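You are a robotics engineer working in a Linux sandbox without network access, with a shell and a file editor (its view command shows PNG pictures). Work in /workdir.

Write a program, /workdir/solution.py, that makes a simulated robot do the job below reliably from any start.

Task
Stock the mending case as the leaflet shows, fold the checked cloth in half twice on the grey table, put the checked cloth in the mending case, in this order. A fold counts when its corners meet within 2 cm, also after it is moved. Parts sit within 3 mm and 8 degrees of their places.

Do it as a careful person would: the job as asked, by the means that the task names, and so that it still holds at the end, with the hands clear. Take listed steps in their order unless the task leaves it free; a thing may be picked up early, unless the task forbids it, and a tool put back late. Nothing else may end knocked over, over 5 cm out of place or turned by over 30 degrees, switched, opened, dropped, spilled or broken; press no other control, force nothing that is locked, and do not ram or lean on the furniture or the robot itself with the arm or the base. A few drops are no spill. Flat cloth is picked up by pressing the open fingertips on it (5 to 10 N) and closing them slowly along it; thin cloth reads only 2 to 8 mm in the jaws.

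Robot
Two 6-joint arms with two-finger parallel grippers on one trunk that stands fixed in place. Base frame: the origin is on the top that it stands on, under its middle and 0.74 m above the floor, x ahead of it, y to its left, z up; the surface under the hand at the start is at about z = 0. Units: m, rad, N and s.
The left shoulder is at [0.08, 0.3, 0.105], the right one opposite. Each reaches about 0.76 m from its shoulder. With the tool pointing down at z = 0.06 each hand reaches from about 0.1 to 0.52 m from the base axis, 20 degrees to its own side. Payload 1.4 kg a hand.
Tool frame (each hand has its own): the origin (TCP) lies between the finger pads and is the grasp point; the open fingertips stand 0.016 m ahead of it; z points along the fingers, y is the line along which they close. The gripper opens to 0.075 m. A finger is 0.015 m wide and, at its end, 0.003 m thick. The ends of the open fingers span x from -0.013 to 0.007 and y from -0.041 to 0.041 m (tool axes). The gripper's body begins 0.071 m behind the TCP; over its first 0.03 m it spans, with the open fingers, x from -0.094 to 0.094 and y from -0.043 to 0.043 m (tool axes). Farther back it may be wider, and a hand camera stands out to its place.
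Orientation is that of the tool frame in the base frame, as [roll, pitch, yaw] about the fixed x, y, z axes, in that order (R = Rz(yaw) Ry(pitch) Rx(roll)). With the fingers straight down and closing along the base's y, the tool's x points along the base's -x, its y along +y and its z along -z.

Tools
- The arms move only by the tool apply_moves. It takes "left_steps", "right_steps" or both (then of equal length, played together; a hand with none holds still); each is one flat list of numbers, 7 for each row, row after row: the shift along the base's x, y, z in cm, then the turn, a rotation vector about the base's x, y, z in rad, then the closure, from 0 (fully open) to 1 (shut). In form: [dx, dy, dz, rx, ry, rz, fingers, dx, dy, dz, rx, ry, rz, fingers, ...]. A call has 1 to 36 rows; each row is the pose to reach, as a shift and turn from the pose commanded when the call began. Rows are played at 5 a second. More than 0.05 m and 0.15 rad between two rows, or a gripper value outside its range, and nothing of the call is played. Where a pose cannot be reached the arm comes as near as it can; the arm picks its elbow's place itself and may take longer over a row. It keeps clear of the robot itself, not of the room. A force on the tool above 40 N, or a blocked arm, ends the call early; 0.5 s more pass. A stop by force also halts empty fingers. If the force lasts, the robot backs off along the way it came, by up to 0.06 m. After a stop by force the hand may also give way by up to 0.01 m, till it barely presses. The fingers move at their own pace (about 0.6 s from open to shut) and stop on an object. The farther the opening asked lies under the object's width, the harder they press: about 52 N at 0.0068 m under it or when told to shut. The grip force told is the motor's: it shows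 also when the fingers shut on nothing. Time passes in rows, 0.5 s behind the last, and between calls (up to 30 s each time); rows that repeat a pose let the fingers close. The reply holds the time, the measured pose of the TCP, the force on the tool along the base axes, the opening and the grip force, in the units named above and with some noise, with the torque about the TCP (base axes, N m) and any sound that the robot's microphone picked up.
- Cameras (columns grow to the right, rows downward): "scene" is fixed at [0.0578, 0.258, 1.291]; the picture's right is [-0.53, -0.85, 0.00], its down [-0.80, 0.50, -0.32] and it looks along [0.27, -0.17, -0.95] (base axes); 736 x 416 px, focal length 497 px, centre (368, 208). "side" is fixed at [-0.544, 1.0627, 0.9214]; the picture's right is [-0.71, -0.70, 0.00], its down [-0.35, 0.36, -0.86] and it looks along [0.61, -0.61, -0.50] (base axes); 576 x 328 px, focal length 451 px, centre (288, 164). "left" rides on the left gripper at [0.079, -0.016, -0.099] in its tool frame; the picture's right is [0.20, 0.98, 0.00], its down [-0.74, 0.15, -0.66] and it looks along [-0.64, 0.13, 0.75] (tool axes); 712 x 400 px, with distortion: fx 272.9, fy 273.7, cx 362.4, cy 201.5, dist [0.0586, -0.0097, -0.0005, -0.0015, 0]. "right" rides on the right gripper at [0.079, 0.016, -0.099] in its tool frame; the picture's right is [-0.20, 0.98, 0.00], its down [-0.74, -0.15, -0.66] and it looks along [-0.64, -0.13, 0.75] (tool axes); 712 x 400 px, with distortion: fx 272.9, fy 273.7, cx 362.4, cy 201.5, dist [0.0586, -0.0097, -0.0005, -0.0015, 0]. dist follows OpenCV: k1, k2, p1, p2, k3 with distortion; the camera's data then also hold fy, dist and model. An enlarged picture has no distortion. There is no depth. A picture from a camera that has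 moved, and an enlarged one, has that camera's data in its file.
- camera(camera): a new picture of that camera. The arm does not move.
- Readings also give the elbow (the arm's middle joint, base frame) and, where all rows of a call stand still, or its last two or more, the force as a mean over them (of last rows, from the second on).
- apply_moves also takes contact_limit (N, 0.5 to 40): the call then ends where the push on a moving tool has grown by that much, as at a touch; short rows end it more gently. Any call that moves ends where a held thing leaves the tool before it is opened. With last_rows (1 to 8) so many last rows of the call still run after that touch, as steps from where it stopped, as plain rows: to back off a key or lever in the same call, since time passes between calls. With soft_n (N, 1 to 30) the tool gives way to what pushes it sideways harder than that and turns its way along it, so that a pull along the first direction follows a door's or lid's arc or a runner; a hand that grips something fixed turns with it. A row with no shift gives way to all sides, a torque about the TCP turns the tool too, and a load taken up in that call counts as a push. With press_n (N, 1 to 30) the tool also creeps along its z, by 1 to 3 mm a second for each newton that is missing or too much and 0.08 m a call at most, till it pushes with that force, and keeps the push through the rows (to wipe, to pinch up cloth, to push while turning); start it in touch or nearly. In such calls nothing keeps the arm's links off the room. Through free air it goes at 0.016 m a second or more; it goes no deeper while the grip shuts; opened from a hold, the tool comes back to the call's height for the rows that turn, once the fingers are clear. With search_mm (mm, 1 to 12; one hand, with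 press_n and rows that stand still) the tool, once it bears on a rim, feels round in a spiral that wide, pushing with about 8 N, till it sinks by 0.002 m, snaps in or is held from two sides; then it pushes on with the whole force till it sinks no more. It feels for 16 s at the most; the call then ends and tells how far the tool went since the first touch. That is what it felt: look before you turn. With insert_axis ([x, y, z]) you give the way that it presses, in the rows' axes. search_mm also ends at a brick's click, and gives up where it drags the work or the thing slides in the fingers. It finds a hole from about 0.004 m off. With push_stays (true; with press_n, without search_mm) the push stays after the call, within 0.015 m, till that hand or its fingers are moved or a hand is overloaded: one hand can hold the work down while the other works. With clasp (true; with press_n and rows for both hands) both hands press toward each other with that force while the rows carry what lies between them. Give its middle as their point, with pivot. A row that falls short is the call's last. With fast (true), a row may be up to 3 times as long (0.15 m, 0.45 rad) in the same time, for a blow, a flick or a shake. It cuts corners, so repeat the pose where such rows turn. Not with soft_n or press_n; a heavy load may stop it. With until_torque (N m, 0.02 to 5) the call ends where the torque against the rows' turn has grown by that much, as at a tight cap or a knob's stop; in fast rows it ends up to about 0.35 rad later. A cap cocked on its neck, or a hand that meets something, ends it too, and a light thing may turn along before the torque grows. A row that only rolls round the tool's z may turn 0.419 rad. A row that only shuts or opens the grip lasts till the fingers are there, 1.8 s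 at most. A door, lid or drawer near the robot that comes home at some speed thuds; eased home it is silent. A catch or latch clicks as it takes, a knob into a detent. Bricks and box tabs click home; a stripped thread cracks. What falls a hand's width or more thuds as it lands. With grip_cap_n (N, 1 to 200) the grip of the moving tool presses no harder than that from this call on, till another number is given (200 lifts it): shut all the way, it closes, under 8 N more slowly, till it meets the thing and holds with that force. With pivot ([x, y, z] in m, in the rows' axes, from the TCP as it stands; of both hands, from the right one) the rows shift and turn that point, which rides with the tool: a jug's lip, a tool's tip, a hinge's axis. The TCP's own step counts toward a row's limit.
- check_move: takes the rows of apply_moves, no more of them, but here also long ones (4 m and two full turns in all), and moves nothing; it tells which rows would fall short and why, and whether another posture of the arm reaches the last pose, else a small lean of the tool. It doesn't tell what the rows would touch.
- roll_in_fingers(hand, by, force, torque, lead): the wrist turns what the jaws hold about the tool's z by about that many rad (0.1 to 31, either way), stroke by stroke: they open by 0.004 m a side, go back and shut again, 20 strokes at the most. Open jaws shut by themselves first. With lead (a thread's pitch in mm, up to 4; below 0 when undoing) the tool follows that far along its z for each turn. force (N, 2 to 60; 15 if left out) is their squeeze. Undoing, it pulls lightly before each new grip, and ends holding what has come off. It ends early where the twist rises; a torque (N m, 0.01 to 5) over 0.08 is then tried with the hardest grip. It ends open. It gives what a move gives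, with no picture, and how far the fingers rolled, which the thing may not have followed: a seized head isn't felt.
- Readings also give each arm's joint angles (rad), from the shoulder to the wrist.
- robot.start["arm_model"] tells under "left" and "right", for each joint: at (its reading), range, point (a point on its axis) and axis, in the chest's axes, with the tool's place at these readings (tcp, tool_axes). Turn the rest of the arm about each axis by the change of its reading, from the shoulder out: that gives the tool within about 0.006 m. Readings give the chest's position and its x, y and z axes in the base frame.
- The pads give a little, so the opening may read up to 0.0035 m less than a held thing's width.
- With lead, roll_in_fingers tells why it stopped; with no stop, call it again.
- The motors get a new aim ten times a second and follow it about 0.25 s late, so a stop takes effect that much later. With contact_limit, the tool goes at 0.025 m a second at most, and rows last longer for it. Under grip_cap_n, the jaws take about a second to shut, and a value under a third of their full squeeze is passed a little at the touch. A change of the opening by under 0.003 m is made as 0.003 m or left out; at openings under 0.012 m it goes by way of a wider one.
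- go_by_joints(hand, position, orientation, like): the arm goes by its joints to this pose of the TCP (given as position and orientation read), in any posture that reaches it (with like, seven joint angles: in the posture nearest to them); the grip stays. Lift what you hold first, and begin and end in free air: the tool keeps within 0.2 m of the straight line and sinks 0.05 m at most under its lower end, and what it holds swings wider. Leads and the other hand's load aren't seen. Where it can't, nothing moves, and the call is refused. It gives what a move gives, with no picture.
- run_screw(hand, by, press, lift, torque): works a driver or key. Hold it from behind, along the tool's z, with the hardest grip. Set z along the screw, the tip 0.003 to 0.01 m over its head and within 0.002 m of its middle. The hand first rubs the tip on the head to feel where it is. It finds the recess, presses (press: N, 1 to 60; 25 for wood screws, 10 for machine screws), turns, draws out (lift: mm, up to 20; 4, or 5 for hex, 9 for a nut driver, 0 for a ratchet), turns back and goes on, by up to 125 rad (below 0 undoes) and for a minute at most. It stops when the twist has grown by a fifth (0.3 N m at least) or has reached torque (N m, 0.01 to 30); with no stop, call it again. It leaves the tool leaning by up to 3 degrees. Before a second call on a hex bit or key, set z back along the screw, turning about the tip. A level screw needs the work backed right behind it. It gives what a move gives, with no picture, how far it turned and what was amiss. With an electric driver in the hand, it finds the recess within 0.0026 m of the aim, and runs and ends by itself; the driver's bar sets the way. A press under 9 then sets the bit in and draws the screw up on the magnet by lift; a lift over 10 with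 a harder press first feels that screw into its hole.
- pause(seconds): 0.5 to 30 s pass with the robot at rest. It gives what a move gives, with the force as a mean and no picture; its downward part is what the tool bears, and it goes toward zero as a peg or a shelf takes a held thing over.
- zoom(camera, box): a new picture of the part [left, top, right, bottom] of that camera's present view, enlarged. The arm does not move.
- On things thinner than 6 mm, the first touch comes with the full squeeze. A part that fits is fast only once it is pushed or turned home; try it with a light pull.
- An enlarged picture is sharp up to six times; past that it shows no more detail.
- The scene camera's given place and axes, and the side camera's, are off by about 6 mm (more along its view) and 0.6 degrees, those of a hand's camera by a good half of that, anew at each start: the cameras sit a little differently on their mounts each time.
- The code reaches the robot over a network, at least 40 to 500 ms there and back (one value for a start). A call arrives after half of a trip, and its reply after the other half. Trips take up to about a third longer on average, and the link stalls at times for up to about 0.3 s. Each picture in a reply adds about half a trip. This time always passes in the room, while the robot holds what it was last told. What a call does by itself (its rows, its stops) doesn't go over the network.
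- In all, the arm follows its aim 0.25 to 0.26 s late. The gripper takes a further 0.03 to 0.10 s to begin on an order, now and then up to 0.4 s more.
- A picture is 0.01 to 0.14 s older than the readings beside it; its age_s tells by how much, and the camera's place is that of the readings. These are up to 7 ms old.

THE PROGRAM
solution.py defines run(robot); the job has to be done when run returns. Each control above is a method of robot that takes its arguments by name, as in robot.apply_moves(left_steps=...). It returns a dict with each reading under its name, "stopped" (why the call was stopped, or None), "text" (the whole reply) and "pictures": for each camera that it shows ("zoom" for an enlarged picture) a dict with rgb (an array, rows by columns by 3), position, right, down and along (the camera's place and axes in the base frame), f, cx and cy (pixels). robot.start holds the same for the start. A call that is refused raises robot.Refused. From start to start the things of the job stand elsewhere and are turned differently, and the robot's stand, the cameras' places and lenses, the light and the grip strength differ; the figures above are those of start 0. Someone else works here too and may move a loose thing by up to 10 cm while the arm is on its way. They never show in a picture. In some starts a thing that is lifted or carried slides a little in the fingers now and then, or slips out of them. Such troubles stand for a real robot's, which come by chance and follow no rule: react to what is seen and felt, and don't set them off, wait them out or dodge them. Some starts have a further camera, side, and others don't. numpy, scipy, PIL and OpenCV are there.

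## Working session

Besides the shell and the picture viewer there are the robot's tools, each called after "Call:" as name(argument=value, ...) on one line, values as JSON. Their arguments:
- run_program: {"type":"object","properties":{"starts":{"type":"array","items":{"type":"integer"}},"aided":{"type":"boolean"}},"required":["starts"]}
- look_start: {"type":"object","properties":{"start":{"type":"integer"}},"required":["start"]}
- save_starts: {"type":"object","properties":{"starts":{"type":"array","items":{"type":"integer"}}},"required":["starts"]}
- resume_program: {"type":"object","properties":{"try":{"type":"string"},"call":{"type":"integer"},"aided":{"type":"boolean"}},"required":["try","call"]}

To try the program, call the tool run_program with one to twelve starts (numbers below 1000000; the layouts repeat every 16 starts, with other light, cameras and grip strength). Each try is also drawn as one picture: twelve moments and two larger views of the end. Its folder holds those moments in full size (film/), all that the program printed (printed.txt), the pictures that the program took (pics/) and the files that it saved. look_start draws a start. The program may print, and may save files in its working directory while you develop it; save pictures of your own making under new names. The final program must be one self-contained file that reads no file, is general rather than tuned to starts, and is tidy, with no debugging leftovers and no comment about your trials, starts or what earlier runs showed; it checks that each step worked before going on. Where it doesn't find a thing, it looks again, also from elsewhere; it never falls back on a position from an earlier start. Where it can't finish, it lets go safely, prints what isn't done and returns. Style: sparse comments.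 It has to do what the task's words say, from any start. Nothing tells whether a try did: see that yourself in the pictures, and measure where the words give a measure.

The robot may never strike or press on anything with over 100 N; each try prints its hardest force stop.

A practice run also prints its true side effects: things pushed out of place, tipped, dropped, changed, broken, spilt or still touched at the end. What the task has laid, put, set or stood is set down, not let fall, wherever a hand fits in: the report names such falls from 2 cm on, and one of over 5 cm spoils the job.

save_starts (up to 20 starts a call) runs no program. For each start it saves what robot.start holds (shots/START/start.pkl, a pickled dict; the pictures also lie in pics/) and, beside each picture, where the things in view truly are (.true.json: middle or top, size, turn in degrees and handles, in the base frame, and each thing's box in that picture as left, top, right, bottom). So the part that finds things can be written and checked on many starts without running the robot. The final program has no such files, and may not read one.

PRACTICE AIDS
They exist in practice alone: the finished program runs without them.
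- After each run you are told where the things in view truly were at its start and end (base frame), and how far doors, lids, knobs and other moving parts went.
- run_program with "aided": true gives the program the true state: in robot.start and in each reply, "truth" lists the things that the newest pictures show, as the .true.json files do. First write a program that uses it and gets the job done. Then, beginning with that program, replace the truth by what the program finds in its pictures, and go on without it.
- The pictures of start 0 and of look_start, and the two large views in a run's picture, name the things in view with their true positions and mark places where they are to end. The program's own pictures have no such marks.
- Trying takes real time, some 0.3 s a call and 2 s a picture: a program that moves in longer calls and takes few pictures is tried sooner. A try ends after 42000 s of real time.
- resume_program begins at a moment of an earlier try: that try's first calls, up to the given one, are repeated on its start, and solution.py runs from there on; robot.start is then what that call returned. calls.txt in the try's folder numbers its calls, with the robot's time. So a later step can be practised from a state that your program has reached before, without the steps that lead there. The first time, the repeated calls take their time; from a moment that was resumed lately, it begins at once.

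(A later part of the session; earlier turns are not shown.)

```bash
cd /workdir; diff old/src_v27/7_cloth.py src/7_cloth.py; python3 t230.py '21[0-3]_' | cut -c1-220
```

```text
192c192
<             while not arm.reaches(np.array([self.tool(arm, 0, height) for height in (-.01, .02)]), .08).all():
---
>             while not arm.reaches(np.array([self.tool(arm, 0, height, -.015) for height in (-.01, .02)]), .08).all():
304,305c304,306
<     PINCH_AT, INSETS, SPLAYS, FORCE = 0, (.028, .030), (.6, .55), 14
<     DEPTHS, TILT, LANDING = (.024, .025), .35, -.0225
---
>     PINCH_AT, INSETS, SPLAYS, FORCE = 0, (.028, .028), (.6, .55), 14
>     DEPTHS, LEANS, STEP, PUSH = (.024, .024), (.085, .12), .0025, 2
>     TILT, LANDING = .35, -.0225
329,330c330,331
<         """Gather the edge between one fingertip on the cloth and one that sweeps in from beside it."""
<         depths = dict(zip(self.arms, np.add(self.DEPTHS, .002 * attempt)))
---
>         """Gather the edge between one fingertip on the cloth and one that sweeps in, a step lower, from beside it."""
>         depths, leans = dict(zip(self.arms, np.add(self.DEPTHS, .002 * attempt))), dict(zip(self.arms, self.LEANS))
334c335
<             return self.tool(arm, depths[arm], height, -.0022 / max(gap, .025), -gap)
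---
>             return self.tool(arm, depths[arm], height, -min(self.STEP / gap, leans[arm]), -gap)
337c338
<             return arm.pressing(shifted(tool(arm, 0, gap), .005 * self.onward), self.FORCE, 2 * self.onward)
---
>             return arm.pressing(shifted(tool(arm, 0, gap), .005 * self.onward), self.FORCE, self.PUSH * self.onward)
210/400 0 tip  10, 17 z 1 30   6,  4 z 3 | tip  11,  2 L  11, -1 c0   8,  1 c3  10,  9 c1  -5,  2 c2  -7,  1 | up c0 -39,-11 -30 c3  -2, -8  -4 gap 2.2 MISS
210/400 1 tip  10, 15 z 1 30  12, 15 z 2 | tip  15,  0 L   0,  0 c0  20,  7 c3   7, -0 c1   0,  0 c2  -2, -1 | up c0 -32,-13 -22 c3  -2, -4   0 gap 1.4 MISS
210/400 2 tip   8, 15 z 1 30  19, 24 z 3 | tip  17,  1 L   0,  0 c0  20,  6 c3   2, -1 c1   0,  0 c2   0,  0 | up c0  -1,-12   2 c3  -1,  5  -2 gap 2.5 
210/401 0 tip  10, 30 z 2 30   7,  2 z 3 | tip  11,  1 L   7, -3 c0  14,  9 c3  10,  5 c1  -5,  8 c2  -6,  8 | up c0  -4,-23   3 c3  -2,-25  10 gap 2.0 
210/403 0 tip  11, 32 z 2 30   7,  3 z 3 | tip  14,  0 L   8, -1 c0  20, 22 c3  13, 14 c1  -5,  3 c2  -7,  3 | up c0  -1,-12   4 c3  -1,-17  13 gap 2.9 
210/404 0 tip  13, 28 z 2 30   6,  3 z 3 | tip  12,  5 L  16, -2 c0  22, 24 c3  15, 29 c1  -7, -1 c2 -16, -8 | up c0  -1,-10  10 c3  -1, -3  21 gap 2.4 
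210/405 0 tip  10, 19 z 1 30   5,  3 z 4 | tip  15,  1 L  16, -2 c0  11,  2 c3  13,  5 c1  -3,  5 c2  -7,  2 | up c0  -4,-20  -6 c3  -1,-12  -5 gap 2.2 
210/406 0 tip  14, 17 z 1 30   5,  5 z 3 | tip  19,  2 L  16, -1 c0  28,  0 c3  21,  9 c1  -4,  0 c2  -6, -2 | up c0  -1,-19  -2 c3  -1, -6  14 gap 2.9 
210/408 0 tip  15, 24 z-1 30   6,  2 z 3 | tip  16,  1 L  17, -4 c0  25, 17 c3  20, 14 c1  -2,  5 c2  -4,  5 | up c0  -1, -9  11 c3  -0,-11  16 gap 2.9 
210/409 0 tip  17, 17 z 2 30   7,  1 z 3 | tip  16,  2 L  15, -1 c0  29,  6 c3  21,  4 c1  -3,  3 c2  -3,  3 | up c0  -1,-15  -4 c3  -1,-16  21 gap 2.7 
210/410 0 tip  18, 31 z 1 30   6,  3 z 3 | tip  21,  3 L  20, -2 c0  30,  5 c3  25,  6 c1  -4,  6 c2  -5,  5 | up c0  -3,-27  -5 c3  -2,-22   2 gap 4.2 
210/412 0 tip  15, 32 z 1 30   5,  4 z 3 | tip  18,  3 L  20, -2 c0  17, 15 c3  20, 14 c1  -6, -2 c2  -6, -2 | up c0 -14,-21   4 c3  -2,-17  22 gap 3.2 
210/414 0 tip  15, 22 z 1 30   6,  4 z 3 | tip  22,  4 L  17, -2 c0  32,  5 c3  25,  7 c1  -4,  3 c2  -4,  2 | up c0  -1,-22  -2 c3  -1,-17  -1 gap 2.9 
210/415 0 tip  21, 17 z 0 30   6,  4 z 3 | tip  17,  1 L  16, -1 c0  29,  2 c3  22,  4 c1  -6,  1 c2  -7,  2 | up c0  -3,-14  -2 c3  -5,-10  10 gap 7.8 
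211/400 0 tip  12, 26 z 1 30   6,  3 z 3 | tip  11,  0 L  10, -5 c0  16,  8 c3  11,  5 c1  -7,  4 c2  -8,  3 | up c0  -2,-21   6 c3  -1,-22  11 gap 2.2 
211/401 0 tip  12, 30 z 2 30   6,  4 z 3 | tip  15,  3 L  10, -2 c0  22, 24 c3  15, 21 c1  -4,  1 c2  -5, -0 | up c0  -3, -8   8 c3  -3, -7  21 gap 2.9 
211/403 0 tip  10, 31 z 2 30   6,  4 z 3 | tip  10,  1 L   8, -3 c0  15,  9 c3  12,  5 c1  -6,  0 c2  -7,  1 | up c0  -2,-24   4 c3  -1,-25  10 gap 3.0 
211/404 0 tip  12, 30 z 2 30   6,  2 z 3 | tip   9,  1 L  12, -1 c0  13, 15 c3   8, 19 c1 -13, -5 c2 -21,-10 | up c0  -2,-18  10 c3  -1,-13  24 gap 2.0 
211/405 0 tip  10, 31 z 1 30   6,  4 z 3 | tip  12, -0 L  11, -0 c0  15,  9 c3  11,  2 c1  -5, -1 c2  -6, -1 | up c0  -4,-24   5 c3  -3,-27   8 gap 2.0 
211/406 0 tip  14, 29 z 1 30   5,  5 z 3 | tip  13,  3 L  14, -3 c0   7,  4 c3   7, 10 c1  -9,  0 c2 -21, -8 | up c0 -37,-23 -16 c3 -10,-17  -3 gap 2.5 MISS
211/406 1 tip  14, 28 z 0 30   7,  9 z 3 | tip  18,  3 L   0,  0 c0  23,  2 c3  17,  5 c1  -1, -0 c2  -1, -1 | up c0  -5,-26 -11 c3  -2,-19  -2 gap 2.5 
211/408 0 tip   7, 28 z-1 30   6,  1 z 3 | tip  11,  3 L   8, -1 c0   3,  6 c3   2,  6 c1  -8,  1 c2 -23, -8 | up c0 -36,-20 -31 c3  -2,-25  12 gap 2.2 MISS
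211/408 1 tip   7, 27 z-1 30  14, -5 z 5 | tip  15,  2 L   0,  0 c0  16, 16 c3   2, 12 c1   0,  0 c2   0,  0 | up c0  -1,-14   7 c3  -1,-23  15 gap 1.9 
211/409 0 tip  12, 28 z 2 30   6,  3 z 3 | tip  15,  5 L  15, -3 c0  13, 14 c3   5, 14 c1  -8, -3 c2 -10, -4 | up c0  -9,-27  -9 c3 -10,-21  -9 gap 3.0 
211/410 0 tip  14, 29 z 1 30   6,  3 z 3 | tip  15,  3 L   9, -1 c0  23, 21 c3  14, 19 c1  -4,  2 c2  -5,  0 | up c0  -2,-11   7 c3  -2,-10  21 gap 2.7 
211/412 0 tip  11, 36 z 4 30   6,  2 z 3 | tip   9,  1 L  12, -5 c0  10,  9 c3   5, 12 c1  -5, 11 c2  -8, 12 | up c0 -38,-26 -32 c3  -2,-25  19 gap 1.5 MISS
211/412 1 tip  11, 34 z 3 30   6,  1 z 5 | tip  12,  1 L   0,  0 c0  11,  5 c3   9,  7 c1   0,  0 c2   0,  0 | up c0 -32,-34 -30 c3  -1,-26  23 gap 1.5 MISS
211/412 2 tip  12, 31 z 3 30   6,  3 z 8 | tip  16,  3 L   0,  0 c0  11,  7 c3  12,  2 c1   0,  0 c2   0,  0 | up c0 -21,-21  -9 c3  -1,-31  13 gap 2.0 MISS
211/412 3 tip  11, 30 z 2 30   5,  1 z10 | tip  14,  0 L   0,  0 c0  -0,  2 c3  11, -2 c1  -2, -1 c2   0,  0 | up c0 -17,-35   5 c3  -5,-34  13 gap 2.9 MISS
211/412 4 tip   8, 36 z 3 30   5, -2 z 8 | tip  15,  3 L  13,  0 c0   1,  2 c3  12, 13 c1   0,  0 c2  -3, -2 | up c0 -31,-31 -25 c3   0,-30  23 gap 1.4 MISS
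211/412 5 tip   7, 33 z 3 30   4, -3 z 6 | tip  14,  2 L   0,  0 c0   1,  3 c3   3,  5 c1   0,  0 c2   0,  0 | up c0 -27,-36 -28 c3 -10,-34  -8 gap 1.5 MISS
211/412 6 tip  11, 29 z 1 30   3,  2 z 3 | tip  15,  3 L   0,  0 c0  11, 15 c3   8, 10 c1   0,  0 c2   0,  0 | up c0  -9,-20   1 c3 -10,-23   2 gap 2.6 
211/414 0 tip  10, 27 z 1 30   7,  3 z 3 | tip  13,  1 L  13, -5 c0  18,  7 c3  12,  3 c1  -8, 12 c2 -13, 11 | up c0  -2,-23   6 c3  -2,-24  11 gap 2.9 
211/415 0 tip  12, 30 z 0 30   5,  3 z 3 | tip  15,  1 L   9, -2 c0  22, 21 c3  17, 12 c1  -4,  2 c2  -5,  3 | up c0  -1,-10   7 c3  -1,-15  15 gap 2.7 
212/400 0 tip  12, 23 z-3 30   6,  2 z 3 | tip  10,  1 L  15, -3 c0  14,  3 c3   0,  7 c1  -3,  1 c2  -4,  2 | up c0  -7,-25  -1 c3  -2,-17  -7 gap 1.7 
212/401 0 tip  11, 29 z 2 30   6,  2 z 3 | tip  14,  4 L  17, -5 c0  14,  5 c3   4, 14 c1  -3, -0 c2  -6, -3 | up c0 -32,-22 -27 c3 -10,-17  -3 gap 1.6 MISS
212/401 1 tip  11, 27 z 3 30  11,  1 z 7 | tip  15,  1 L   0,  0 c0  21, -0 c3  10,  5 c1   0,  0 c2   0,  0 | up c0  -3,-28  -8 c3   0,-24  10 gap 2.3 
212/403 0 tip   9, 31 z 2 30   6,  5 z 3 | tip   3,  1 L   7, -2 c0   8,  3 c3  -5,  8 c1 -13,  1 c2 -16, -1 | up c0  -6,-29  -3 c3   5,-28   5 gap 1.7 
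212/404 0 tip  10, 27 z 2 30   6,  2 z 3 | tip  10,  4 L  11, -1 c0  13,  2 c3   7,  3 c1  -5, -2 c2 -12, -6 | up c0 -30,-22 -33 c3  -3,-27  10 gap 2.0 MISS
212/404 1 tip  10, 22 z 3 30  -2, -3 z 4 | tip  16,  1 L   0,  0 c0  17,  9 c3  23, 17 c1   0,  0 c2   1,  0 | up c0 -36,-22 -32 c3  -1,-10   5 gap 2.0 MISS
212/404 2 tip   2, 26 z 2 30   5,  8 z 2 | tip  18,  2 L   0,  0 c0  11,  3 c3  11,  7 c1   0,  0 c2   1,  0 | up c0 -29,-26 -28 c3  -1,-15   6 gap 2.0 MISS
212/404 3 tip   9, 27 z 2 30   9,  9 z 3 | tip  15, -0 L   0,  0 c0  20, 15 c3  11,  5 c1   0,  0 c2   0,  0 | up c0  -1,-12   7 c3  -0,-13   7 gap 2.7 
212/406 0 tip  13, 25 z 1 30   5,  3 z 3 | tip  11,  1 L  12, -7 c0  16,  6 c3   8,  4 c1  -7,  5 c2  -8,  5 | up c0 -33,-15 -33 c3  -1,-19  -5 gap 1.6 MISS
212/406 1 tip   8, 25 z 1 30  12, -3 z 3 | tip  13,  2 L   0,  0 c0  13,  2 c3   3,  4 c1   0,  0 c2   0,  0 | up c0  -9,-23  -9 c3  -7,-22  -4 gap 2.0 
212/408 0 tip  15, 23 z-5 30   6,  0 z 3 | tip  10,  5 L   9, -1 c0  16, 14 c3   2, 10 c1  -8,  1 c2  -9,  2 | up c0  -1,-15  -1 c3  -6,-28   9 gap 1.7 
212/409 0 tip  12, 24 z 0 30   6,  4 z 3 | tip  13,  3 L  14, -1 c0  17, 16 c3  10, 11 c1  -4,  2 c2  -5,  2 | up c0  -2,-14   1 c3  -4,-14  -3 gap 1.9 
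212/410 0 tip  12, 25 z 2 30   6,  2 z 3 | tip  17,  6 L   0, -1 c0  37, 13 c3  19, 15 c1 -23, -1 c2 -26, -2 | up c0   6,-25  -9 c3  -1,-15  -6 gap 1.9 
212/412 0 tip  11, 30 z 2 30   6,  4 z 3 | tip  10,  0 L  13,  1 c0   0,  3 c3   5, 10 c1  -7,  4 c2 -10,  3 | up c0 -39,-27 -29 c3  -2,-20  -3 gap 2.0 MISS
212/412 1 tip  14, 27 z-2 30  33, 11 z 2 | tip  10, -1 L   0,  0 c0  17, 15 c3  -3,  0 c1   0,  0 c2   0,  0 | up c0  -1,-15   0 c3   9,-20 -13 gap 2.0 
212/414 0 tip  14, 22 z-3 30   7,  2 z 4 | tip  14,  3 L  16, -2 c0  19, 15 c3  13, 13 c1  -7,  8 c2 -10,  9 | up c0  -2,-13   0 c3  -1,-13  -1 gap 1.9 
212/415 0 tip  15, 23 z-3 30   5,  4 z 4 | tip  17,  3 L  15, -1 c0  33,  1 c3  14,  4 c1  -4, -1 c2 -12, -8 | up c0   2,-25 -13 c3  -5,-19  -4 gap 2.1 
213/13 0 tip  10, 29 z 2 30   5,  2 z 3 | tip  11,  1 L  11, -3 c0  14, 11 c3  12,  4 c1  -5,  4 c2  -6,  5 | up c0  -2,-22   4 c3  -2,-27   9 gap 2.2 
213/2 0 tip   4, 30 z 4 30   7,  0 z 3 | tip   8,  1 L  10, -3 c0   5,  5 c3  -1,  9 c1  -6,  1 c2 -21, -7 | up c0 -32,-24 -33 c3   2,-26   7 gap 1.7 MISS
213/2 1 tip   8, 27 z 4 30   5,  0 z11 | tip  14,  1 L  -1, -1 c0  20, 18 c3  15,  7 c1   0,  0 c2   0, -1 | up c0   2,-12   6 c3   2,-23  19 gap 2.5 
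213/400 0 tip  10, 25 z 1 30   6,  2 z 3 | tip   7,  1 L   7, -6 c0  11,  3 c3   1,  4 c1 -14,  9 c2 -17,  8 | up c0  -7,-23  -2 c3  -2,-15  -5 gap 1.7 
213/401 0 tip  11, 27 z 2 30   5,  3 z 3 | tip  13,  9 L  13, -2 c0  19, 15 c3  14, 15 c1  -9, -3 c2 -13, -5 | up c0  -8,-24   0 c3  -3,-18  -7 gap 2.0 
213/404 0 tip  10, 27 z 2 30   7, -1 z 3 | tip   7,  2 L  11, -2 c0   7,  7 c3  -2, 13 c1  -4,  1 c2  -7, -0 | up c0 -37,-17 -33 c3  -4,-28   9 gap 1.4 MISS
213/404 1 tip   9, 25 z 3 30   2, -1 z 3 | tip  13, -1 L   0,  0 c0  16,  9 c3  16, 11 c1   0,  0 c2  -2, -2 | up c0  -1,-15   2 c3  -1,-15   5 gap 2.4 
213/405 0 tip  11, 28 z 1 30   6,  1 z 3 | tip  13,  3 L  12, -3 c0  18, 16 c3  10,  5 c1  -4,  3 c2  -8,  2 | up c0  -1,-17   3 c3  -2,-25   9 gap 2.8 
213/406 0 tip  11, 27 z 1 30   5,  3 z 3 | tip  13,  3 L   5, -5 c0  17, 16 c3  12,  8 c1  -8,  9 c2 -10,  9 | up c0  -2,-14   1 c3  -1,-19   8 gap 2.0 
213/408 0 tip  12, 25 z-1 30   6,  0 z 3 | tip   8,  3 L   9, -4 c0  11,  7 c3   7, 12 c1  -8, -0 c2 -18, -8 | up c0 -34,-22 -32 c3  -2,-15  -3 gap 1.7 MISS
213/408 1 tip  11, 25 z-0 30   7, 13 z 3 | tip  11,  2 L   0,  0 c0  19, -3 c3   9,  1 c1 -13, -7 c2  -9, -6 | up c0 -10,-28  -5 c3  -3,-13  10 gap 3.1 
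213/409 0 tip  12, 26 z 2 30   6,  2 z 3 | tip   6,  2 L  11, -1 c0  10, 13 c3  -3,  9 c1  -8, -3 c2 -16, -7 | up c0 -35,-17 -19 c3  -2,-21  -2 gap 1.6 MISS
213/409 1 tip  11, 24 z 2 30  16,  8 z 2 | tip  11,  0 L   0,  0 c0  16, 12 c3   0,  0 c1   0,  0 c2   0,  0 | up c0  -3,-14   6 c3  -2,-18   2 gap 2.4 
213/412 0 tip  10, 30 z 2 30   7,  2 z 3 | tip   7,  1 L  10, -1 c0  12,  4 c3   5,  9 c1  -9,  3 c2 -18, -2 | up c0 -11,-23  -3 c3  -1,-21  13 gap 1.7 
213/414 0 tip  11, 24 z 1 30   5,  3 z 3 | tip  11,  2 L  10, -5 c0  17, 16 c3  11, 12 c1  -9, 10 c2 -13, 11 | up c0  -1,-13  -1 c3  -2,-13  -3 gap 1.9 
213/415 0 tip  13, 26 z 1 30   5,  3 z 3 | tip  12,  5 L  15, -3 c0  17,  8 c3  13, 11 c1  -7, -1 c2 -14, -3 | up c0 -36,-13 -26 c3  -1,-17  15 gap 1.7 MISS
213/415 1 tip  10, 19 z 1 30   6, -7 z13 | tip  13, -1 L   0,  0 c0  16,  6 c3  11,  5 c1  -1, -0 c2  -1, -0 | up c0  -1,-14   0 c3  -0,-17  23 gap 2.7 
```

```bash
cd /workdir; cat t208.py | head -50; python3 t208.py '21[0-3]_' | cut -c1-230
```

```text
import sys,numpy as np
from t193 import *
for r in sorted(rows,key=lambda r:(r['h']>.15,r['lay'])):
    a=(r['a']-r['a'][3]); P=r['p']
    f=lambda v:','.join('%3.0f'%x for x in v)
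    print('%-8s L%-2d h%5.2f top%2.0f fb%3.0f'%(r['name'],r['lay'],r['h'],r['top'],r['fb']),'| c0',f(a[0]),'c3',f(a[1]),'c2',f(a[2][:2]),'| pre30',f((P[3]-P[0])[:2]),'21',f((P[2]-P[1])[:2]),'| M%3.0f'%M(r['a']),'' if r['b'] is None else '%3.0f'%M(r['b']))
210/401  L1  h 0.06 top24 fb  4 | c0  -3,  7,  7 c3  -8,  5,  3 c2  -5,  0 | pre30  -7,  2 21  -6,  1 | M 10 
211/401  L1  h 0.06 top27 fb  3 | c0   0,  0,  8 c3 -12,  6,  4 c2  -3, -1 | pre30  -6,  4 21  -5,  1 | M 14  16
212/401  L1  h 0.06 top42 fb-10 | c0  19, 19,  5 c3 -18, -2,  9 c2  -1, -4 | pre30  -6,  2 21  -6,  0 | M 43 
213/401  L1  h 0.07 top22 fb  4 | c0   9, -3, 12 c3  -9,  5, 10 c2  -1, -3 | pre30  -5,  3 21  -5, -1 | M 19  21
213/2    L2  h 0.02 top24 fb-15 | c0  20, -7,  5 c3   9,  1,  3 c2   9, -9 | pre30  -7,  0 21  -6, -3 | M 22  24
210/403  L3  h 0.08 top24 fb  2 | c0   8,  2,  8 c3   1,  3,  4 c2  -5, -2 | pre30  -7,  3 21  -7, -1 | M 15 
211/403  L3  h 0.11 top24 fb  2 | c0   1,  7,  6 c3  -2,  7,  4 c2  -3, -2 | pre30  -6,  4 21  -5, -1 | M 10  12
212/403  L3  h 0.10 top37 fb  8 | c0   4,  4,  7 c3  -8,  1,  5 c2  -1, -4 | pre30  -6,  5 21  -6, -0 | M 13 
210/404  L4  h 0.05 top22 fb-12 | c0   9, -2,  9 c3 -14,  7,  1 c2   6, -6 | pre30  -6,  3 21  -3,  0 | M 26 
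211/404  L4  h 0.06 top23 fb -9 | c0  -2, -4, 10 c3 -15, -2,  1 c2   2, -6 | pre30  -6,  2 21  -5, -1 | M 17  17
212/404  L4  h 0.06 top23 fb -8 | c0  -0, -8,  4 c3  -8, -7,  9 c2   2, -4 | pre30  -6,  2 21  -4, -1 | M 14 
213/404  L4  h 0.05 top25 fb -4 | c0  15, -6,  6 c3   5, -0, 11 c2  -0, -4 | pre30  -7, -1 21  -6, -1 | M 17  18
210/408  L8  h 0.07 top25 fb  1 | c0   2, -2,  8 c3  -9, -0,  3 c2  -2,  0 | pre30  -6,  2 21  -5,  0 | M 12 
211/408  L8  h-0.00 top25 fb -8 | c0  29, -6, 10 c3  20, -8,  3 c2   9, -7 | pre30  -6,  1 21  -6, -0 | M 31  33
212/408  L8  h-0.01 top30 fb  8 | c0   2,  2,  6 c3  -8,  1,  5 c2  -3, -3 | pre30  -6, -0 21  -6, -1 | M 10 
213/408  L8  h 0.01 top25 fb-13 | c0   8, -5,  9 c3   3,  3,  9 c2  -0, -7 | pre30  -6,  0 21  -6,  0 | M 13  15
210/409  L9  h 0.06 top26 fb -8 | c0  -4,  1, 14 c3  -9,  3,  5 c2  -6,  0 | pre30  -7,  1 21  -6,  0 | M 15 
211/409  L9  h 0.06 top33 fb-12 | c0  -1, 10, 14 c3  -3,  5, 13 c2  -5, -4 | pre30  -6,  3 21  -4, -2 | M 19  22
212/409  L9  h 0.04 top25 fb -3 | c0   1,  6,  8 c3  -2,  5,  9 c2  -4, -2 | pre30  -6,  4 21  -5, -2 | M 11 
213/409  L9  h 0.05 top27 fb -6 | c0  10,-13, 10 c3   5, -6, 12 c2   2, -6 | pre30  -6,  2 21  -5, -3 | M 19  21
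210/410  L10 h 0.13 top25 fb -4 | c0  -5,  1, 13 c3  -9,  4, 13 c2  -5,  1 | pre30  -6,  3 21  -6,  2 | M 16 
211/410  L10 h-0.01 top26 fb  2 | c0  -0,  1,  6 c3 -13,  1,  4 c2  -6, -3 | pre30  -6,  3 21  -5,  1 | M 14  16
212/410  L10 h 0.03 top24 fb  5 | c0  10,  5,  4 c3  -7, 10, 12 c2  -3,  0 | pre30  -6,  2 21  -6,  0 | M 19 
213/13   L13 h 0.07 top26 fb  3 | c0   0,  4,  6 c3  -5,  4,  3 c2  -2, -2 | pre30  -5,  2 21  -4, -2 | M  7  10
210/400  L0  h 0.22 top22 fb  0 | c0  15, -5,  4 c3  18, 22,  6 c2   2, -5 | pre30  -6,  4 21  -6,  1 | M 31 
211/400  L0  h 0.22 top29 fb  5 | c0  -5,  8,  6 c3 -13, 11,  3 c2  -5, -1 | pre30  -6,  3 21  -6, -1 | M 17  14
212/400  L0  h 0.22 top25 fb  5 | c0  10,  1, 10 c3  -1,  8, 12 c2  -5, -2 | pre30  -6,  2 21  -5, -2 | M 17 
213/400  L0  h 0.22 top24 fb  6 | c0   4, -2,  9 c3  -5, 11, 10 c2  -0, -2 | pre30  -6,  2 21  -5, -1 | M 16  21
210/405  L5  h 0.23 top23 fb -2 | c0  -3,  6,  5 c3 -13, 12, 10 c2  -0, -5 | pre30  -5,  3 21  -5,  0 | M 23 
211/405  L5  h 0.22 top29 fb  2 | c0  -6,  7,  6 c3  -7,  8,  4 c2  -5,  1 | pre30  -6,  3 21  -6,  1 | M 12  14
213/405  L5  h 0.23 top33 fb  5 | c0  -3,  7,  8 c3 -15, 11,  4 c2   0, -3 | pre30  -6,  1 21  -6, -2 | M 21  27
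210/406  L6  h 0.22 top26 fb -8 | c0  -4,  8,  8 c3 -10,  9,  5 c2  -4, -1 | pre30  -5,  5 21  -5,  1 | M 15 
211/406  L6  h 0.21 top23 fb  0 | c0   3,-22, 13 c3  -7,-13,  9 c2   9, -9 | pre30  -5,  5 21  -3, -1 | M 26  23
212/406  L6  h 0.21 top26 fb -0 | c0   9,  2,  7 c3   2, -4, 12 c2  -3, -1 | pre30  -5,  3 21  -4, -1 | M 13 
213/406  L6  h 0.20 top26 fb  5 | c0   4,  0,  6 c3  -4,  7,  4 c2  -3, -0 | pre30  -5,  3 21  -5, -1 | M 10  16
210/412  L12 h 0.20 top29 fb -1 | c0  -8, 14, 13 c3 -14,  4,  4 c2  -5, -2 | pre30  -5,  4 21  -5, -1 | M 21 
211/412  L12 h 0.19 top28 fb -1 | c0   5, -9, 12 c3  -2,-12,  7 c2  -1, -2 | pre30  -4, -2 21  -5, -0 | M 16  22
210/414  L14 h 0.22 top29 fb -3 | c0  30,  6, 13 c3 -12,  6, 16 c2  -4, -1 | pre30  -6,  3 21  -4, -0 | M 42 
211/414  L14 h 0.22 top21 fb -4 | c0   3,  4,  5 c3   1,  6,  3 c2  -2,  0 | pre30  -7,  2 21  -6,  0 | M  7  10
212/414  L14 h 0.23 top39 fb  4 | c0   4,  4,  8 c3 -18, 18, 10 c2   1, -2 | pre30  -7,  2 21  -6, -2 | M 29 
213/414  L14 h 0.21 top44 fb -3 | c0  11,  4,  8 c3 -32, 14,  8 c2   3, -2 | pre30  -5,  3 21  -4, -1 | M 44  45
211/415  L15 h 0.24 top28 fb  2 | c0   3,  2,  7 c3  -5,  4,  3 c2  -5, -1 | pre30  -5,  3 21  -5, -1 | M 10  11
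212/415  L15 h 0.23 top31 fb-13 | c0  24,  3, 11 c3  16, 10, 11 c2   3, -6 | pre30  -5,  4 21  -4, -1 | M 27 
213/415  L15 h 0.24 top23 fb -7 | c0  15, -1,  5 c3   7, -3,  3 c2   1, -2 | pre30  -5,  3 21  -4, -0 | M 16  17
```

```bash
cd /workdir; sed -n '/def pressing/,/^    def [a-oq-z]/p' src/5_robot.py; ls -la --time-style=full-iso runs | tail -50 | awk '{print $7, $9}' | cut -c1-8,19- | tr '\n' ';'; ls rigs | tr '\n' ' '
```

```text
    def pressing(self, tool, force, push=0 * Z):
        """The pose to command so that the soft joints press the fingertips down with this force, and push them aside."""
        joints = backward(self.root, tool)
        levers = (tip(forward(self.root, joints + 1e-4 * np.eye(6))) - tip(tool)) / 1e-4
        return forward(self.root, joints + levers @ (push - force * Z) / STIFFNESS)

    def leaning(self, tools):
05:05:05 209_start414;05:07:40 209_start415;05:40:32 210_start400;05:34:56 210_start401;05:34:47 210_start403;05:35:50 210_start404;05:37:26 210_start405;05:36:52 210_start406;05:38:38 210_start408;05:35:21 210_start409;05:34:52 210_start410;05:37:12 210_start412;05:37:20 210_start414;05:36:51 210_start415;06:09:34 211_start400;06:04:48 211_start401;06:06:17 211_start403;06:07:32 211_start404;06:08:43 211_start405;06:09:21 211_start406;06:10:28 211_start408;06:05:07 211_start409;06:05:37 211_start410;06:18:09 211_start412;06:06:23 211_start414;06:09:19 211_start415;06:44:32 212_start400;06:44:15 212_start401;06:42:15 212_start403;06:48:53 212_start404;06:40:31 212_start405;06:45:46 212_start406;06:46:11 212_start408;06:42:11 212_start409;06:41:19 212_start410;06:45:40 212_start412;06:43:26 212_start414;06:44:40 212_start415;07:21:13 213_start13;07:22:21 213_start2;07:24:11 213_start400;07:20:34 213_start401;07:24:17 213_start404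;07:23:00 213_start405;07:24:14 213_start406;07:24:25 213_start408;07:22:57 213_start409;07:23:18 213_start412;07:23:01 213_start414;07:26:14 213_start415;0.pkl 109.pkl 125.pkl 13.pkl 141.pkl 157.pkl 173.pkl 189.pkl 2.pkl 29.pkl 400.pkl 401.pkl 403.pkl 404.pkl 405.pkl 406.pkl 408.pkl 409.pkl 410.pkl 412.pkl 414.pkl 415.pkl 45.pkl 6.pkl 61.pkl 77.pkl 9.pkl 93.pkl 
```

```bash
cd /workdir; sed -n 1,60p t193.py; cat > t234.py <<'E'
import sys,numpy as np,re
from t193 import *
def again(r):
    a,b=r['name'].split('/'); t=open(f'runs/{a}_start{b}/printed.txt').read()
    return len(re.findall('NOTE behind',t))>1
for key in ('a','b'):
  for lab,sel in (('clean far',lambda r:not again(r) and r['h']<.15),('clean near',lambda r:not again(r) and r['h']>.15),('again',again)):
    R=[r for r in rows if sel(r) and r[key] is not None]
    out=[]
    for dx in range(-10,8):
        for dy in range(-10,8):
            m=[]
            for r in R:
                a=r[key].copy(); a[:2,:2]+=[dx,dy]; m.append(M(a))
            m=np.array(m); out.append((np.mean(1/(1+np.exp(-(m+(2 if key=='a' else 0)-20)/2.5))),dx,dy,np.median(m)))
    print(key,lab,len(R),'now',np.round([o for o in out if o[1]==o[2]==0][0],2),'best',np.round(min(out),2))
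E
python3 t234.py '21[0-3]_'
```

```text
import sys,os,re,numpy as np,pickle
def get(l):
    m=re.findall(r'@\S+ 3:(\S+) 2:(\S+) 1:(\S+) \| max (\d+)',l)
    d=np.array([[0,0,0]]+[[float(x) for x in w.split(',')] for w in m[-1][:3]]); return d-d[1]
M=lambda d:np.linalg.norm(d[...,:,None,:]-d[...,None,:,:],axis=-1).max((-1,-2))
def turn(d,h): c,s=np.cos(h),np.sin(h); d=d.copy(); d[...,:2]=d[...,:2]@np.array([[c,-s],[s,c]]); return d
rows=[]
for r in sorted(os.listdir('runs')):
    if not re.match(sys.argv[1],r) or not os.path.exists(f'runs/{r}/log.txt'): continue
    t=open(f'runs/{r}/log.txt').read()
    if 'STATE fold2' not in t or 'NOTE aside' not in t or not re.search('roll .* landing',t): continue
    L=lambda s:re.findall(r'cloth sheet.*max.*',s)[-1]
    l=L(t[:t.index('STATE fold2')]); h=float(re.findall(r'NOTE aside \S+ (\S+)',t)[-1])
    try: a=turn(get(l),h); b=get(L(t))[:,[1,0,2]]*[-1,1,1] if 'NOTE overhang' in t else None
    except Exception: continue
    p=np.array([[float(x) for x in w.split(',')] for w in re.findall(r'now pressed (.*)',t[t.rindex('STATE ready2'):])[0].replace('|','').split()])
    R=np.array(re.findall(r'roll (\S+) (\S+) landing (\S+)',t),float)
    base=float(re.findall(r'LANDING = .*.35, (\S+)',open(f'runs/{r}/solution.py').read())[0])*1000
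    rows.append(dict(name=r.replace('_start','/'),h=h,top=float(l.split()[-2])*1000,a=a,b=b,p=turn(p,h),base=base,fb=R[-1,2]-base,lay=int(r.split('start')[1])%16))
if __name__=='__main__':
  np.set_printoptions(precision=1,suppress=True,linewidth=200)
  F=[r for r in rows if r['top']<29]
  for k,G in dict(near=[r for r in F if r['h']>.15],far=[r for r in F if r['h']<=.15]).items():
    A=np.array([r['a'] for r in G]); A[:,:2,0]-=np.array([-27-r['base'] for r in G])[:,None]; P=np.array([r['p'] for r in G])
    print(k,len(G),'c0 c3 c2 rel c1',A.mean(0)[[0,1,2]].ravel() if 0 else (A-A[:,3:]).mean(0)[:3].ravel(),'sd',(A-A[:,3:]).std(0)[:3].ravel())
    print('  before 3-0',(P[:,3]-P[:,0]).mean(0),(P[:,3]-P[:,0]).std(0),'2-1',(P[:,2]-P[:,1]).mean(0),(P[:,2]-P[:,1]).std(0))
    print('  slopes y: 3-0',np.polyfit((P[:,3]-P[:,0])[:,1],(A[:,1]-A[:,0])[:,1],1)*[10,1],'2-1',np.polyfit((P[:,2]-P[:,1])[:,1],(A[:,2]-A[:,3])[:,1],1)*[10,1])
    S=np.array([(r['b']-r['b'][3])-(r['a']-r['a'][3]) for r in G if r['b'] is not None]); print('  stow',len(S),S.mean(0)[:3].ravel(),'sd',S.std(0)[:3].ravel())
a clean far 24 now [ 0.37  0.    0.   14.88] best [ 0.37  0.    0.   14.88]
a clean near 20 now [ 0.53  0.    0.   17.23] best [ 0.49  1.   -6.   17.43]
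a again 0 now [nan  0.  0. nan] best [ nan -10. -10.  nan]
b clean far 12 now [ 0.4   0.    0.   17.69] best [ 0.37 -4.   -1.   18.18]
b clean near 11 now [ 0.42  0.    0.   17.03] best [ 0.41 -2.    0.   16.4 ]
b again 0 now [nan  0.  0. nan] best [ nan -10. -10.  nan]
numpy/_core/fromnumeric.py:3860: RuntimeWarning: Mean of empty slice.
  return _methods._mean(a, axis=axis, dtype=dtype,
numpy/_core/_methods.py:144: RuntimeWarning: invalid value encountered in scalar divide
  ret = ret.dtype.type(ret / rcount)
```

```bash
cd /workdir; sed -i 's/printed.txt/log.txt/' t234.py; python3 t234.py '21[0-3]_' 2>&1; python3 - <<'E'
import sys; sys.argv=['x','21[0-3]_']
from t234 import *
for r in rows:
    if r['b'] is not None:
        f=lambda v:','.join('%3.0f'%x for x in v)
        a,b=r['a']-r['a'][3],r['b']-r['b'][3]
        print(r['name'],again(r),'a',f(a[0]),'|',f(a[1]),'|',f(a[2]),'  b',f(b[0]),'|',f(b[1]),'|',f(b[2]))
E
```

```text
a clean far 17 now [ 0.27  0.    0.   13.64] best [ 0.24  1.   -5.   13.6 ]
a clean near 15 now [ 0.53  0.    0.   17.26] best [ 0.4  2.  -9.  15.3]
a again 12 now [ 0.57  0.    0.   18.01] best [ 0.45 -5.    4.   15.89]
b clean far 7 now [ 0.28  0.    0.   16.28] best [ 0.22  0.   -7.   15.94]
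b clean near 8 now [ 0.37  0.    0.   15.23] best [ 0.29  2.   -8.   14.49]
b again 8 now [ 0.57  0.    0.   21.42] best [ 0.36 -7.    3.   17.07]
a clean far 17 now [ 0.27  0.    0.   13.64] best [ 0.24  1.   -5.   13.6 ]
a clean near 15 now [ 0.53  0.    0.   17.26] best [ 0.4  2.  -9.  15.3]
a again 12 now [ 0.57  0.    0.   18.01] best [ 0.45 -5.    4.   15.89]
b clean far 7 now [ 0.28  0.    0.   16.28] best [ 0.22  0.   -7.   15.94]
b clean near 8 now [ 0.37  0.    0.   15.23] best [ 0.29  2.   -8.   14.49]
b again 8 now [ 0.57  0.    0.   21.42] best [ 0.36 -7.    3.   17.07]
211/400 False a  -5,  8,  6 | -13, 11,  3 |  -5, -1,  2   b   0,  8,  8 |  -4, 13,  4 |  -2,  1,  2
211/401 False a   0,  0,  8 | -12,  6,  4 |  -3, -1,  2   b   4,  3,  7 |   0, 16,  3 |  -1,  3,  1
211/403 False a   1,  7,  6 |  -2,  7,  4 |  -3, -2,  2   b   7,  1,  8 |   3, 11,  4 |   0,  2,  2
211/404 False a  -2, -4, 10 | -15, -2,  1 |   2, -6,  1   b  -2, -7,  9 | -16,  2,  4 |   0, -2,  2
211/405 False a  -6,  7,  6 |  -7,  8,  4 |  -5,  1,  1   b   3,  6,  9 |   2, 13,  4 |  -2,  3,  1
211/406 True a   3,-22, 13 |  -7,-13,  9 |   9, -9,  1   b  -3,-19, 13 | -13, -4, 12 |   3, -7,  1
211/408 True a  29, -6, 10 |  20, -8,  3 |   9, -7,  2   b  28,-15,  8 |  19,-10,  1 |   8, -5,  0
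211/409 False a  -1, 10, 14 |  -3,  5, 13 |  -5, -4,  2   b   3, 13, 17 |   0, 13, 11 |  -3,  2,  1
211/410 False a  -0,  1,  6 | -13,  1,  4 |  -6, -3,  2   b   2, -2,  6 | -11,  7,  4 |  -8,  0,  2
211/412 True a   5, -9, 12 |  -2,-12,  7 |  -1, -2,  2   b   6,-15, 11 |  -2, -6,  5 |   0,  4,  2
211/414 False a   3,  4,  5 |   1,  6,  3 |  -2,  0,  2   b   5,  1,  5 |   2,  9,  3 |  -1,  2,  2
211/415 False a   3,  2,  7 |  -5,  4,  3 |  -5, -1,  2   b   2, -3,  8 |  -3,  6,  4 |  -4,  2,  2
213/13 False a   0,  4,  6 |  -5,  4,  3 |  -2, -2,  2   b   5, -1,  8 |   2,  8,  5 |  -1,  1,  2
213/2 True a  20, -7,  5 |   9,  1,  3 |   9, -9,  2   b  23, -3,  5 |  12,  9,  3 |   8, -6,  1
213/400 False a   4, -2,  9 |  -5, 11, 10 |  -0, -2,  2   b   3, -6,  7 |  -3, 14,  9 |   3,  2,  1
213/401 False a   9, -3, 12 |  -9,  5, 10 |  -1, -3,  2   b  10, -7, 12 |  -1, 11, 11 |   2,  1,  2
213/404 True a  15, -6,  6 |   5, -0, 11 |  -0, -4,  2   b  14, -8,  8 |   6,  2, 11 |  -1, -1,  2
213/405 False a  -3,  7,  8 | -15, 11,  4 |   0, -3,  2   b  -7, 11,  9 | -13, 23,  5 |   1,  3,  2
213/406 False a   4,  0,  6 |  -4,  7,  4 |  -3, -0,  2   b   7,  6,  6 |   0, 16,  3 |  -1,  2,  1
213/408 True a   8, -5,  9 |   3,  3,  9 |  -0, -7,  2   b  10, -7,  9 |   4,  7,  9 |  -1, -4,  2
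213/409 True a  10,-13, 10 |   5, -6, 12 |   2, -6,  1   b  12,-14, 10 |   7, -4, 10 |   1, -2,  1
213/414 False a  11,  4,  8 | -32, 14,  8 |   3, -2,  1   b   9,  1,  8 | -34, 15, 10 |   3,  1,  2
213/415 True a  15, -1,  5 |   7, -3,  3 |   1, -2,  1   b  16, -3,  5 |   7,  1,  3 |   2,  0,  2
```

```bash
cd /workdir; cat > e.py <<'E'
from ed import *
f='7_cloth.py'
sub(f,"""    PINCH_AT, INSETS, SPLAYS, FORCE = 0, (.028, .028), (.6, .55), 14
    DEPTHS, LEANS, STEP, PUSH = (.024, .024), (.085, .12), .0025, 2
""","""    PINCH_AT, INSETS, SPLAYS, FORCES = 0, (.028, .027), (.6, .55), (14, 18)
    DEPTHS, STEPS, LEAN, PUSHES = (.024, .026), (.0022, .0018), .088, (2, 3)
""")
sub(f,"PINCH_AT, INSETS, SPLAYS, FORCE = .5, (.025, .025), (.15, .15), 9","PINCH_AT, INSETS, SPLAYS, FORCES = .5, (.025, .025), (.15, .15), (9, 9)")
sub(f,"""        self.insets, self.splays = dict(zip(self.arms, self.INSETS)), dict(zip(self.arms, self.SPLAYS))
        self.lags, self.pinched_again = dict.fromkeys(self.arms, 0.), False
""","""        self.insets, self.splays, self.forces = map(self.by_hand, (self.INSETS, self.SPLAYS, self.FORCES))
        self.lags, self.pinched_again = self.by_hand((0., 0.)), False

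    def by_hand(self, values):
        return dict(zip(self.rig.arms, values))
""")
sub(f,"arm.pressing(tool, self.FORCE * share)","arm.pressing(tool, self.forces[arm] * share)")
sub(f,"""        depths, leans = dict(zip(self.arms, np.add(self.DEPTHS, .002 * attempt))), dict(zip(self.arms, self.LEANS))
""","""        depths, steps, pushes = map(self.by_hand, (np.add(self.DEPTHS, .002 * attempt), self.STEPS, self.PUSHES))
""")
sub(f,"-min(self.STEP / gap, leans[arm])","-min(steps[arm] / gap, self.LEAN)")
sub(f,"self.FORCE, self.PUSH * self.onward)","self.forces[arm], pushes[arm] * self.onward)")
sub(f," - .005 * self.pinched_again","")
sub(f,"self.splays = dict(zip(self.arms, (.68, .44)))","self.splays = self.by_hand((.68, .44))")
sub(f,"""        self.insets[self.rig.left] -= .002
""","""        # The first pinch sweeps the loose corners inward.
        rightward = -.001 if self.pinched_again else .006
        self.insets = self.by_hand(np.add(self.INSETS, (rightward - .002, -rightward)))
""")
E
python3 e.py; grep -n "FORCE\b" src/7_cloth.py; sed -n '/def see_side/,/^class SecondFold/p' src/7_cloth.py | tail -n +14
```

```text
133:PEAK_FORCE, PIN_FORCE = 18, 3.5
273:        squeeze(self.rig, arms, lambda arm, gap: arm.pressing(tools[arm], self.FORCE), opening)
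360:        forces = np.minimum(2 * np.arange(9), PIN_FORCE)
648:        arm.follow([arm.pressing(astride(peak, lean, depth, height, opening), share * PEAK_FORCE)
651:            astride(peak, lean, depth + min(opening - gap, .01), .004, gap), PEAK_FORCE), opening, 0, 25)
        self.corners[arm] = self.corners[arm] + (ahead - behind) / 2 * self.onward - aside * inward

    def see_line(self, arm):
        """The middle line is the nearest border between two stripes."""
        phase = stripe_phase(arm.look(), self.corners[arm] + self.insets[arm] * self.inward(arm) + .003 * Z, self.onward)
        off = np.angle(1e-9 - phase ** 2) * CHECK / 2 / PI
        dev('NOTE line', arm.side[0], off * 1000, np.sign(np.angle(phase)))  #D
        self.corners[arm] = self.corners[arm] + off * self.onward

    def pinch(self, arms, attempt):
        opening = self.OPENING + .004 * attempt
        self.go(*[(0, .03)] * 2, arms=arms, opening=opening)
        if not attempt:
            for arm in arms:
                self.see_line(arm)
        self.settle(0, .008, arms=arms)
        tools = {arm: self.tool(arm, 0, 0) for arm in arms}
        self.press(tools)
        squeeze(self.rig, arms, lambda arm, gap: arm.pressing(tools[arm], self.FORCE), opening)
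        dev_now(self.rig, 'shut'); dev_look(arms)  #D

    def missed(self):
        with suppress(Stopped):
            self.go((0, 0), (0, .012), (0, .05), step=.008)
        dev_now(self.rig, 'up'); dev_look(self.arms); dev('GAP', *[arm.gap * 1000 for arm in self.arms])  #D
        arms = self.empty_hands()
        if arms:
            self.rig.carry({arm: [self.tool(arm, 0, .03 if arm in arms else .006)] for arm in self.arms}, .006)
        return arms

    def make(self, beside):
        self.rig.take_places({arm: self.tool(arm, 0, .08, .1) for arm in self.arms}, self.OPENING)
        overview = self.rig.look(self.middle() + grid([-.22, .22], [-.22, .22], [0]))
        for arm in self.arms:
            self.see_side(arm, overview)
        self.take_up()
        self.corners = {arm: corner - .0015 * self.inward(arm) for arm, corner in self.corners.items()}
        self.go(*self.UP)
        self.square_up(beside + [.28, .17, 0], -X)
        self.splays = dict(zip(self.arms, self.SPLAYS))
        self.go(self.OUT, step=.008)
        self.rig.call('pause', seconds=2)
        dev_now(self.rig, 'hanging')  #D
        self.go(*self.DOWN, step=.008)
        dev_now(self.rig, 'down'); dev_look(self.arms)  #D
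        self.let_go(*self.DOWN[-1])
        self.leave()
        return Sheet(pose(self.middle() + CLOTH / 4 * X), [CLOTH / 2, CLOTH])


class SecondFold(Fold):
```

```bash
cd /workdir; cat > e.py <<'E'
from ed import *
f='7_cloth.py'
sub(f,"arm.pressing(tools[arm], self.FORCE)","arm.pressing(tools[arm], self.forces[arm])")
sub(f,"self.splays = dict(zip(self.arms, self.SPLAYS))","self.splays = self.by_hand(self.SPLAYS)")
E
python3 e.py; cat > x/var.py <<'E'
A=dict(look=1,stow=1)
B=dict(look=1,stow=1,INSETS=(.028,.025),DEPTHS=(.024,.028),STEPS=(.0022,.0022),FORCES=(14,14),PUSHES=(2,2.5))
VAR={**{n:A for n in (404,406,412,2,401,405)},**{n:B for n in (408,409,415,400,414,403)}}
E
python3 bx.py x/var.py x/c20.py; timeout 500 python3 -u mock.py 400 401 | grep -v "TIGHT.*\(press\|pinch\|missed\)\|folded cloth is not" | cut -c1-200 | tail -20
```

```text
2830 lines
== 400
18 32s  slide [0.3    0.1657 0.    ] -0.2 left right [0.34 0.34 0.29 0.29] [0.34 0.1  0.25 0.05] expect sheet [307. 170.] 0.02 [340. 340.] 0.93
60 132s  slide [0.2404 0.135  0.    ] -1.3508 left right [0.36 0.3  0.41 0.19] [0.36 0.06 0.18 0.14] expect sheet [298. 166.] -1.29 [166. 333.] 1.00
75 163s  slide [0.2404 0.135  0.    ] -0.0643 left right [0.41 0.2  0.36 0.16] [0.18 0.13 0.12 0.11] expect sheet [249. 139.] -1.34 [166. 333.] 1.00
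133 301s  slide [0.4257 0.1306 0.    ] -1.5678 left [0.3  0.19 0.48 0.19] expect sheet [429. 140.] -1.51 [166. 166.] 1.00
== 401
43 100s  slide [0.28   0.0566 0.    ] -1.5708 left right [0.36 0.21 0.4  0.06] [ 0.36 -0.03  0.16  0.06] expect sheet [284.  55.] -1.51 [166. 333.] 1.00
103 243s  slide [ 0.372  -0.0219  0.    ] -1.5803 left [ 0.36  0.1   0.42 -0.07] expect sheet [373. -31.] -1.52 [166. 166.] 1.00
```

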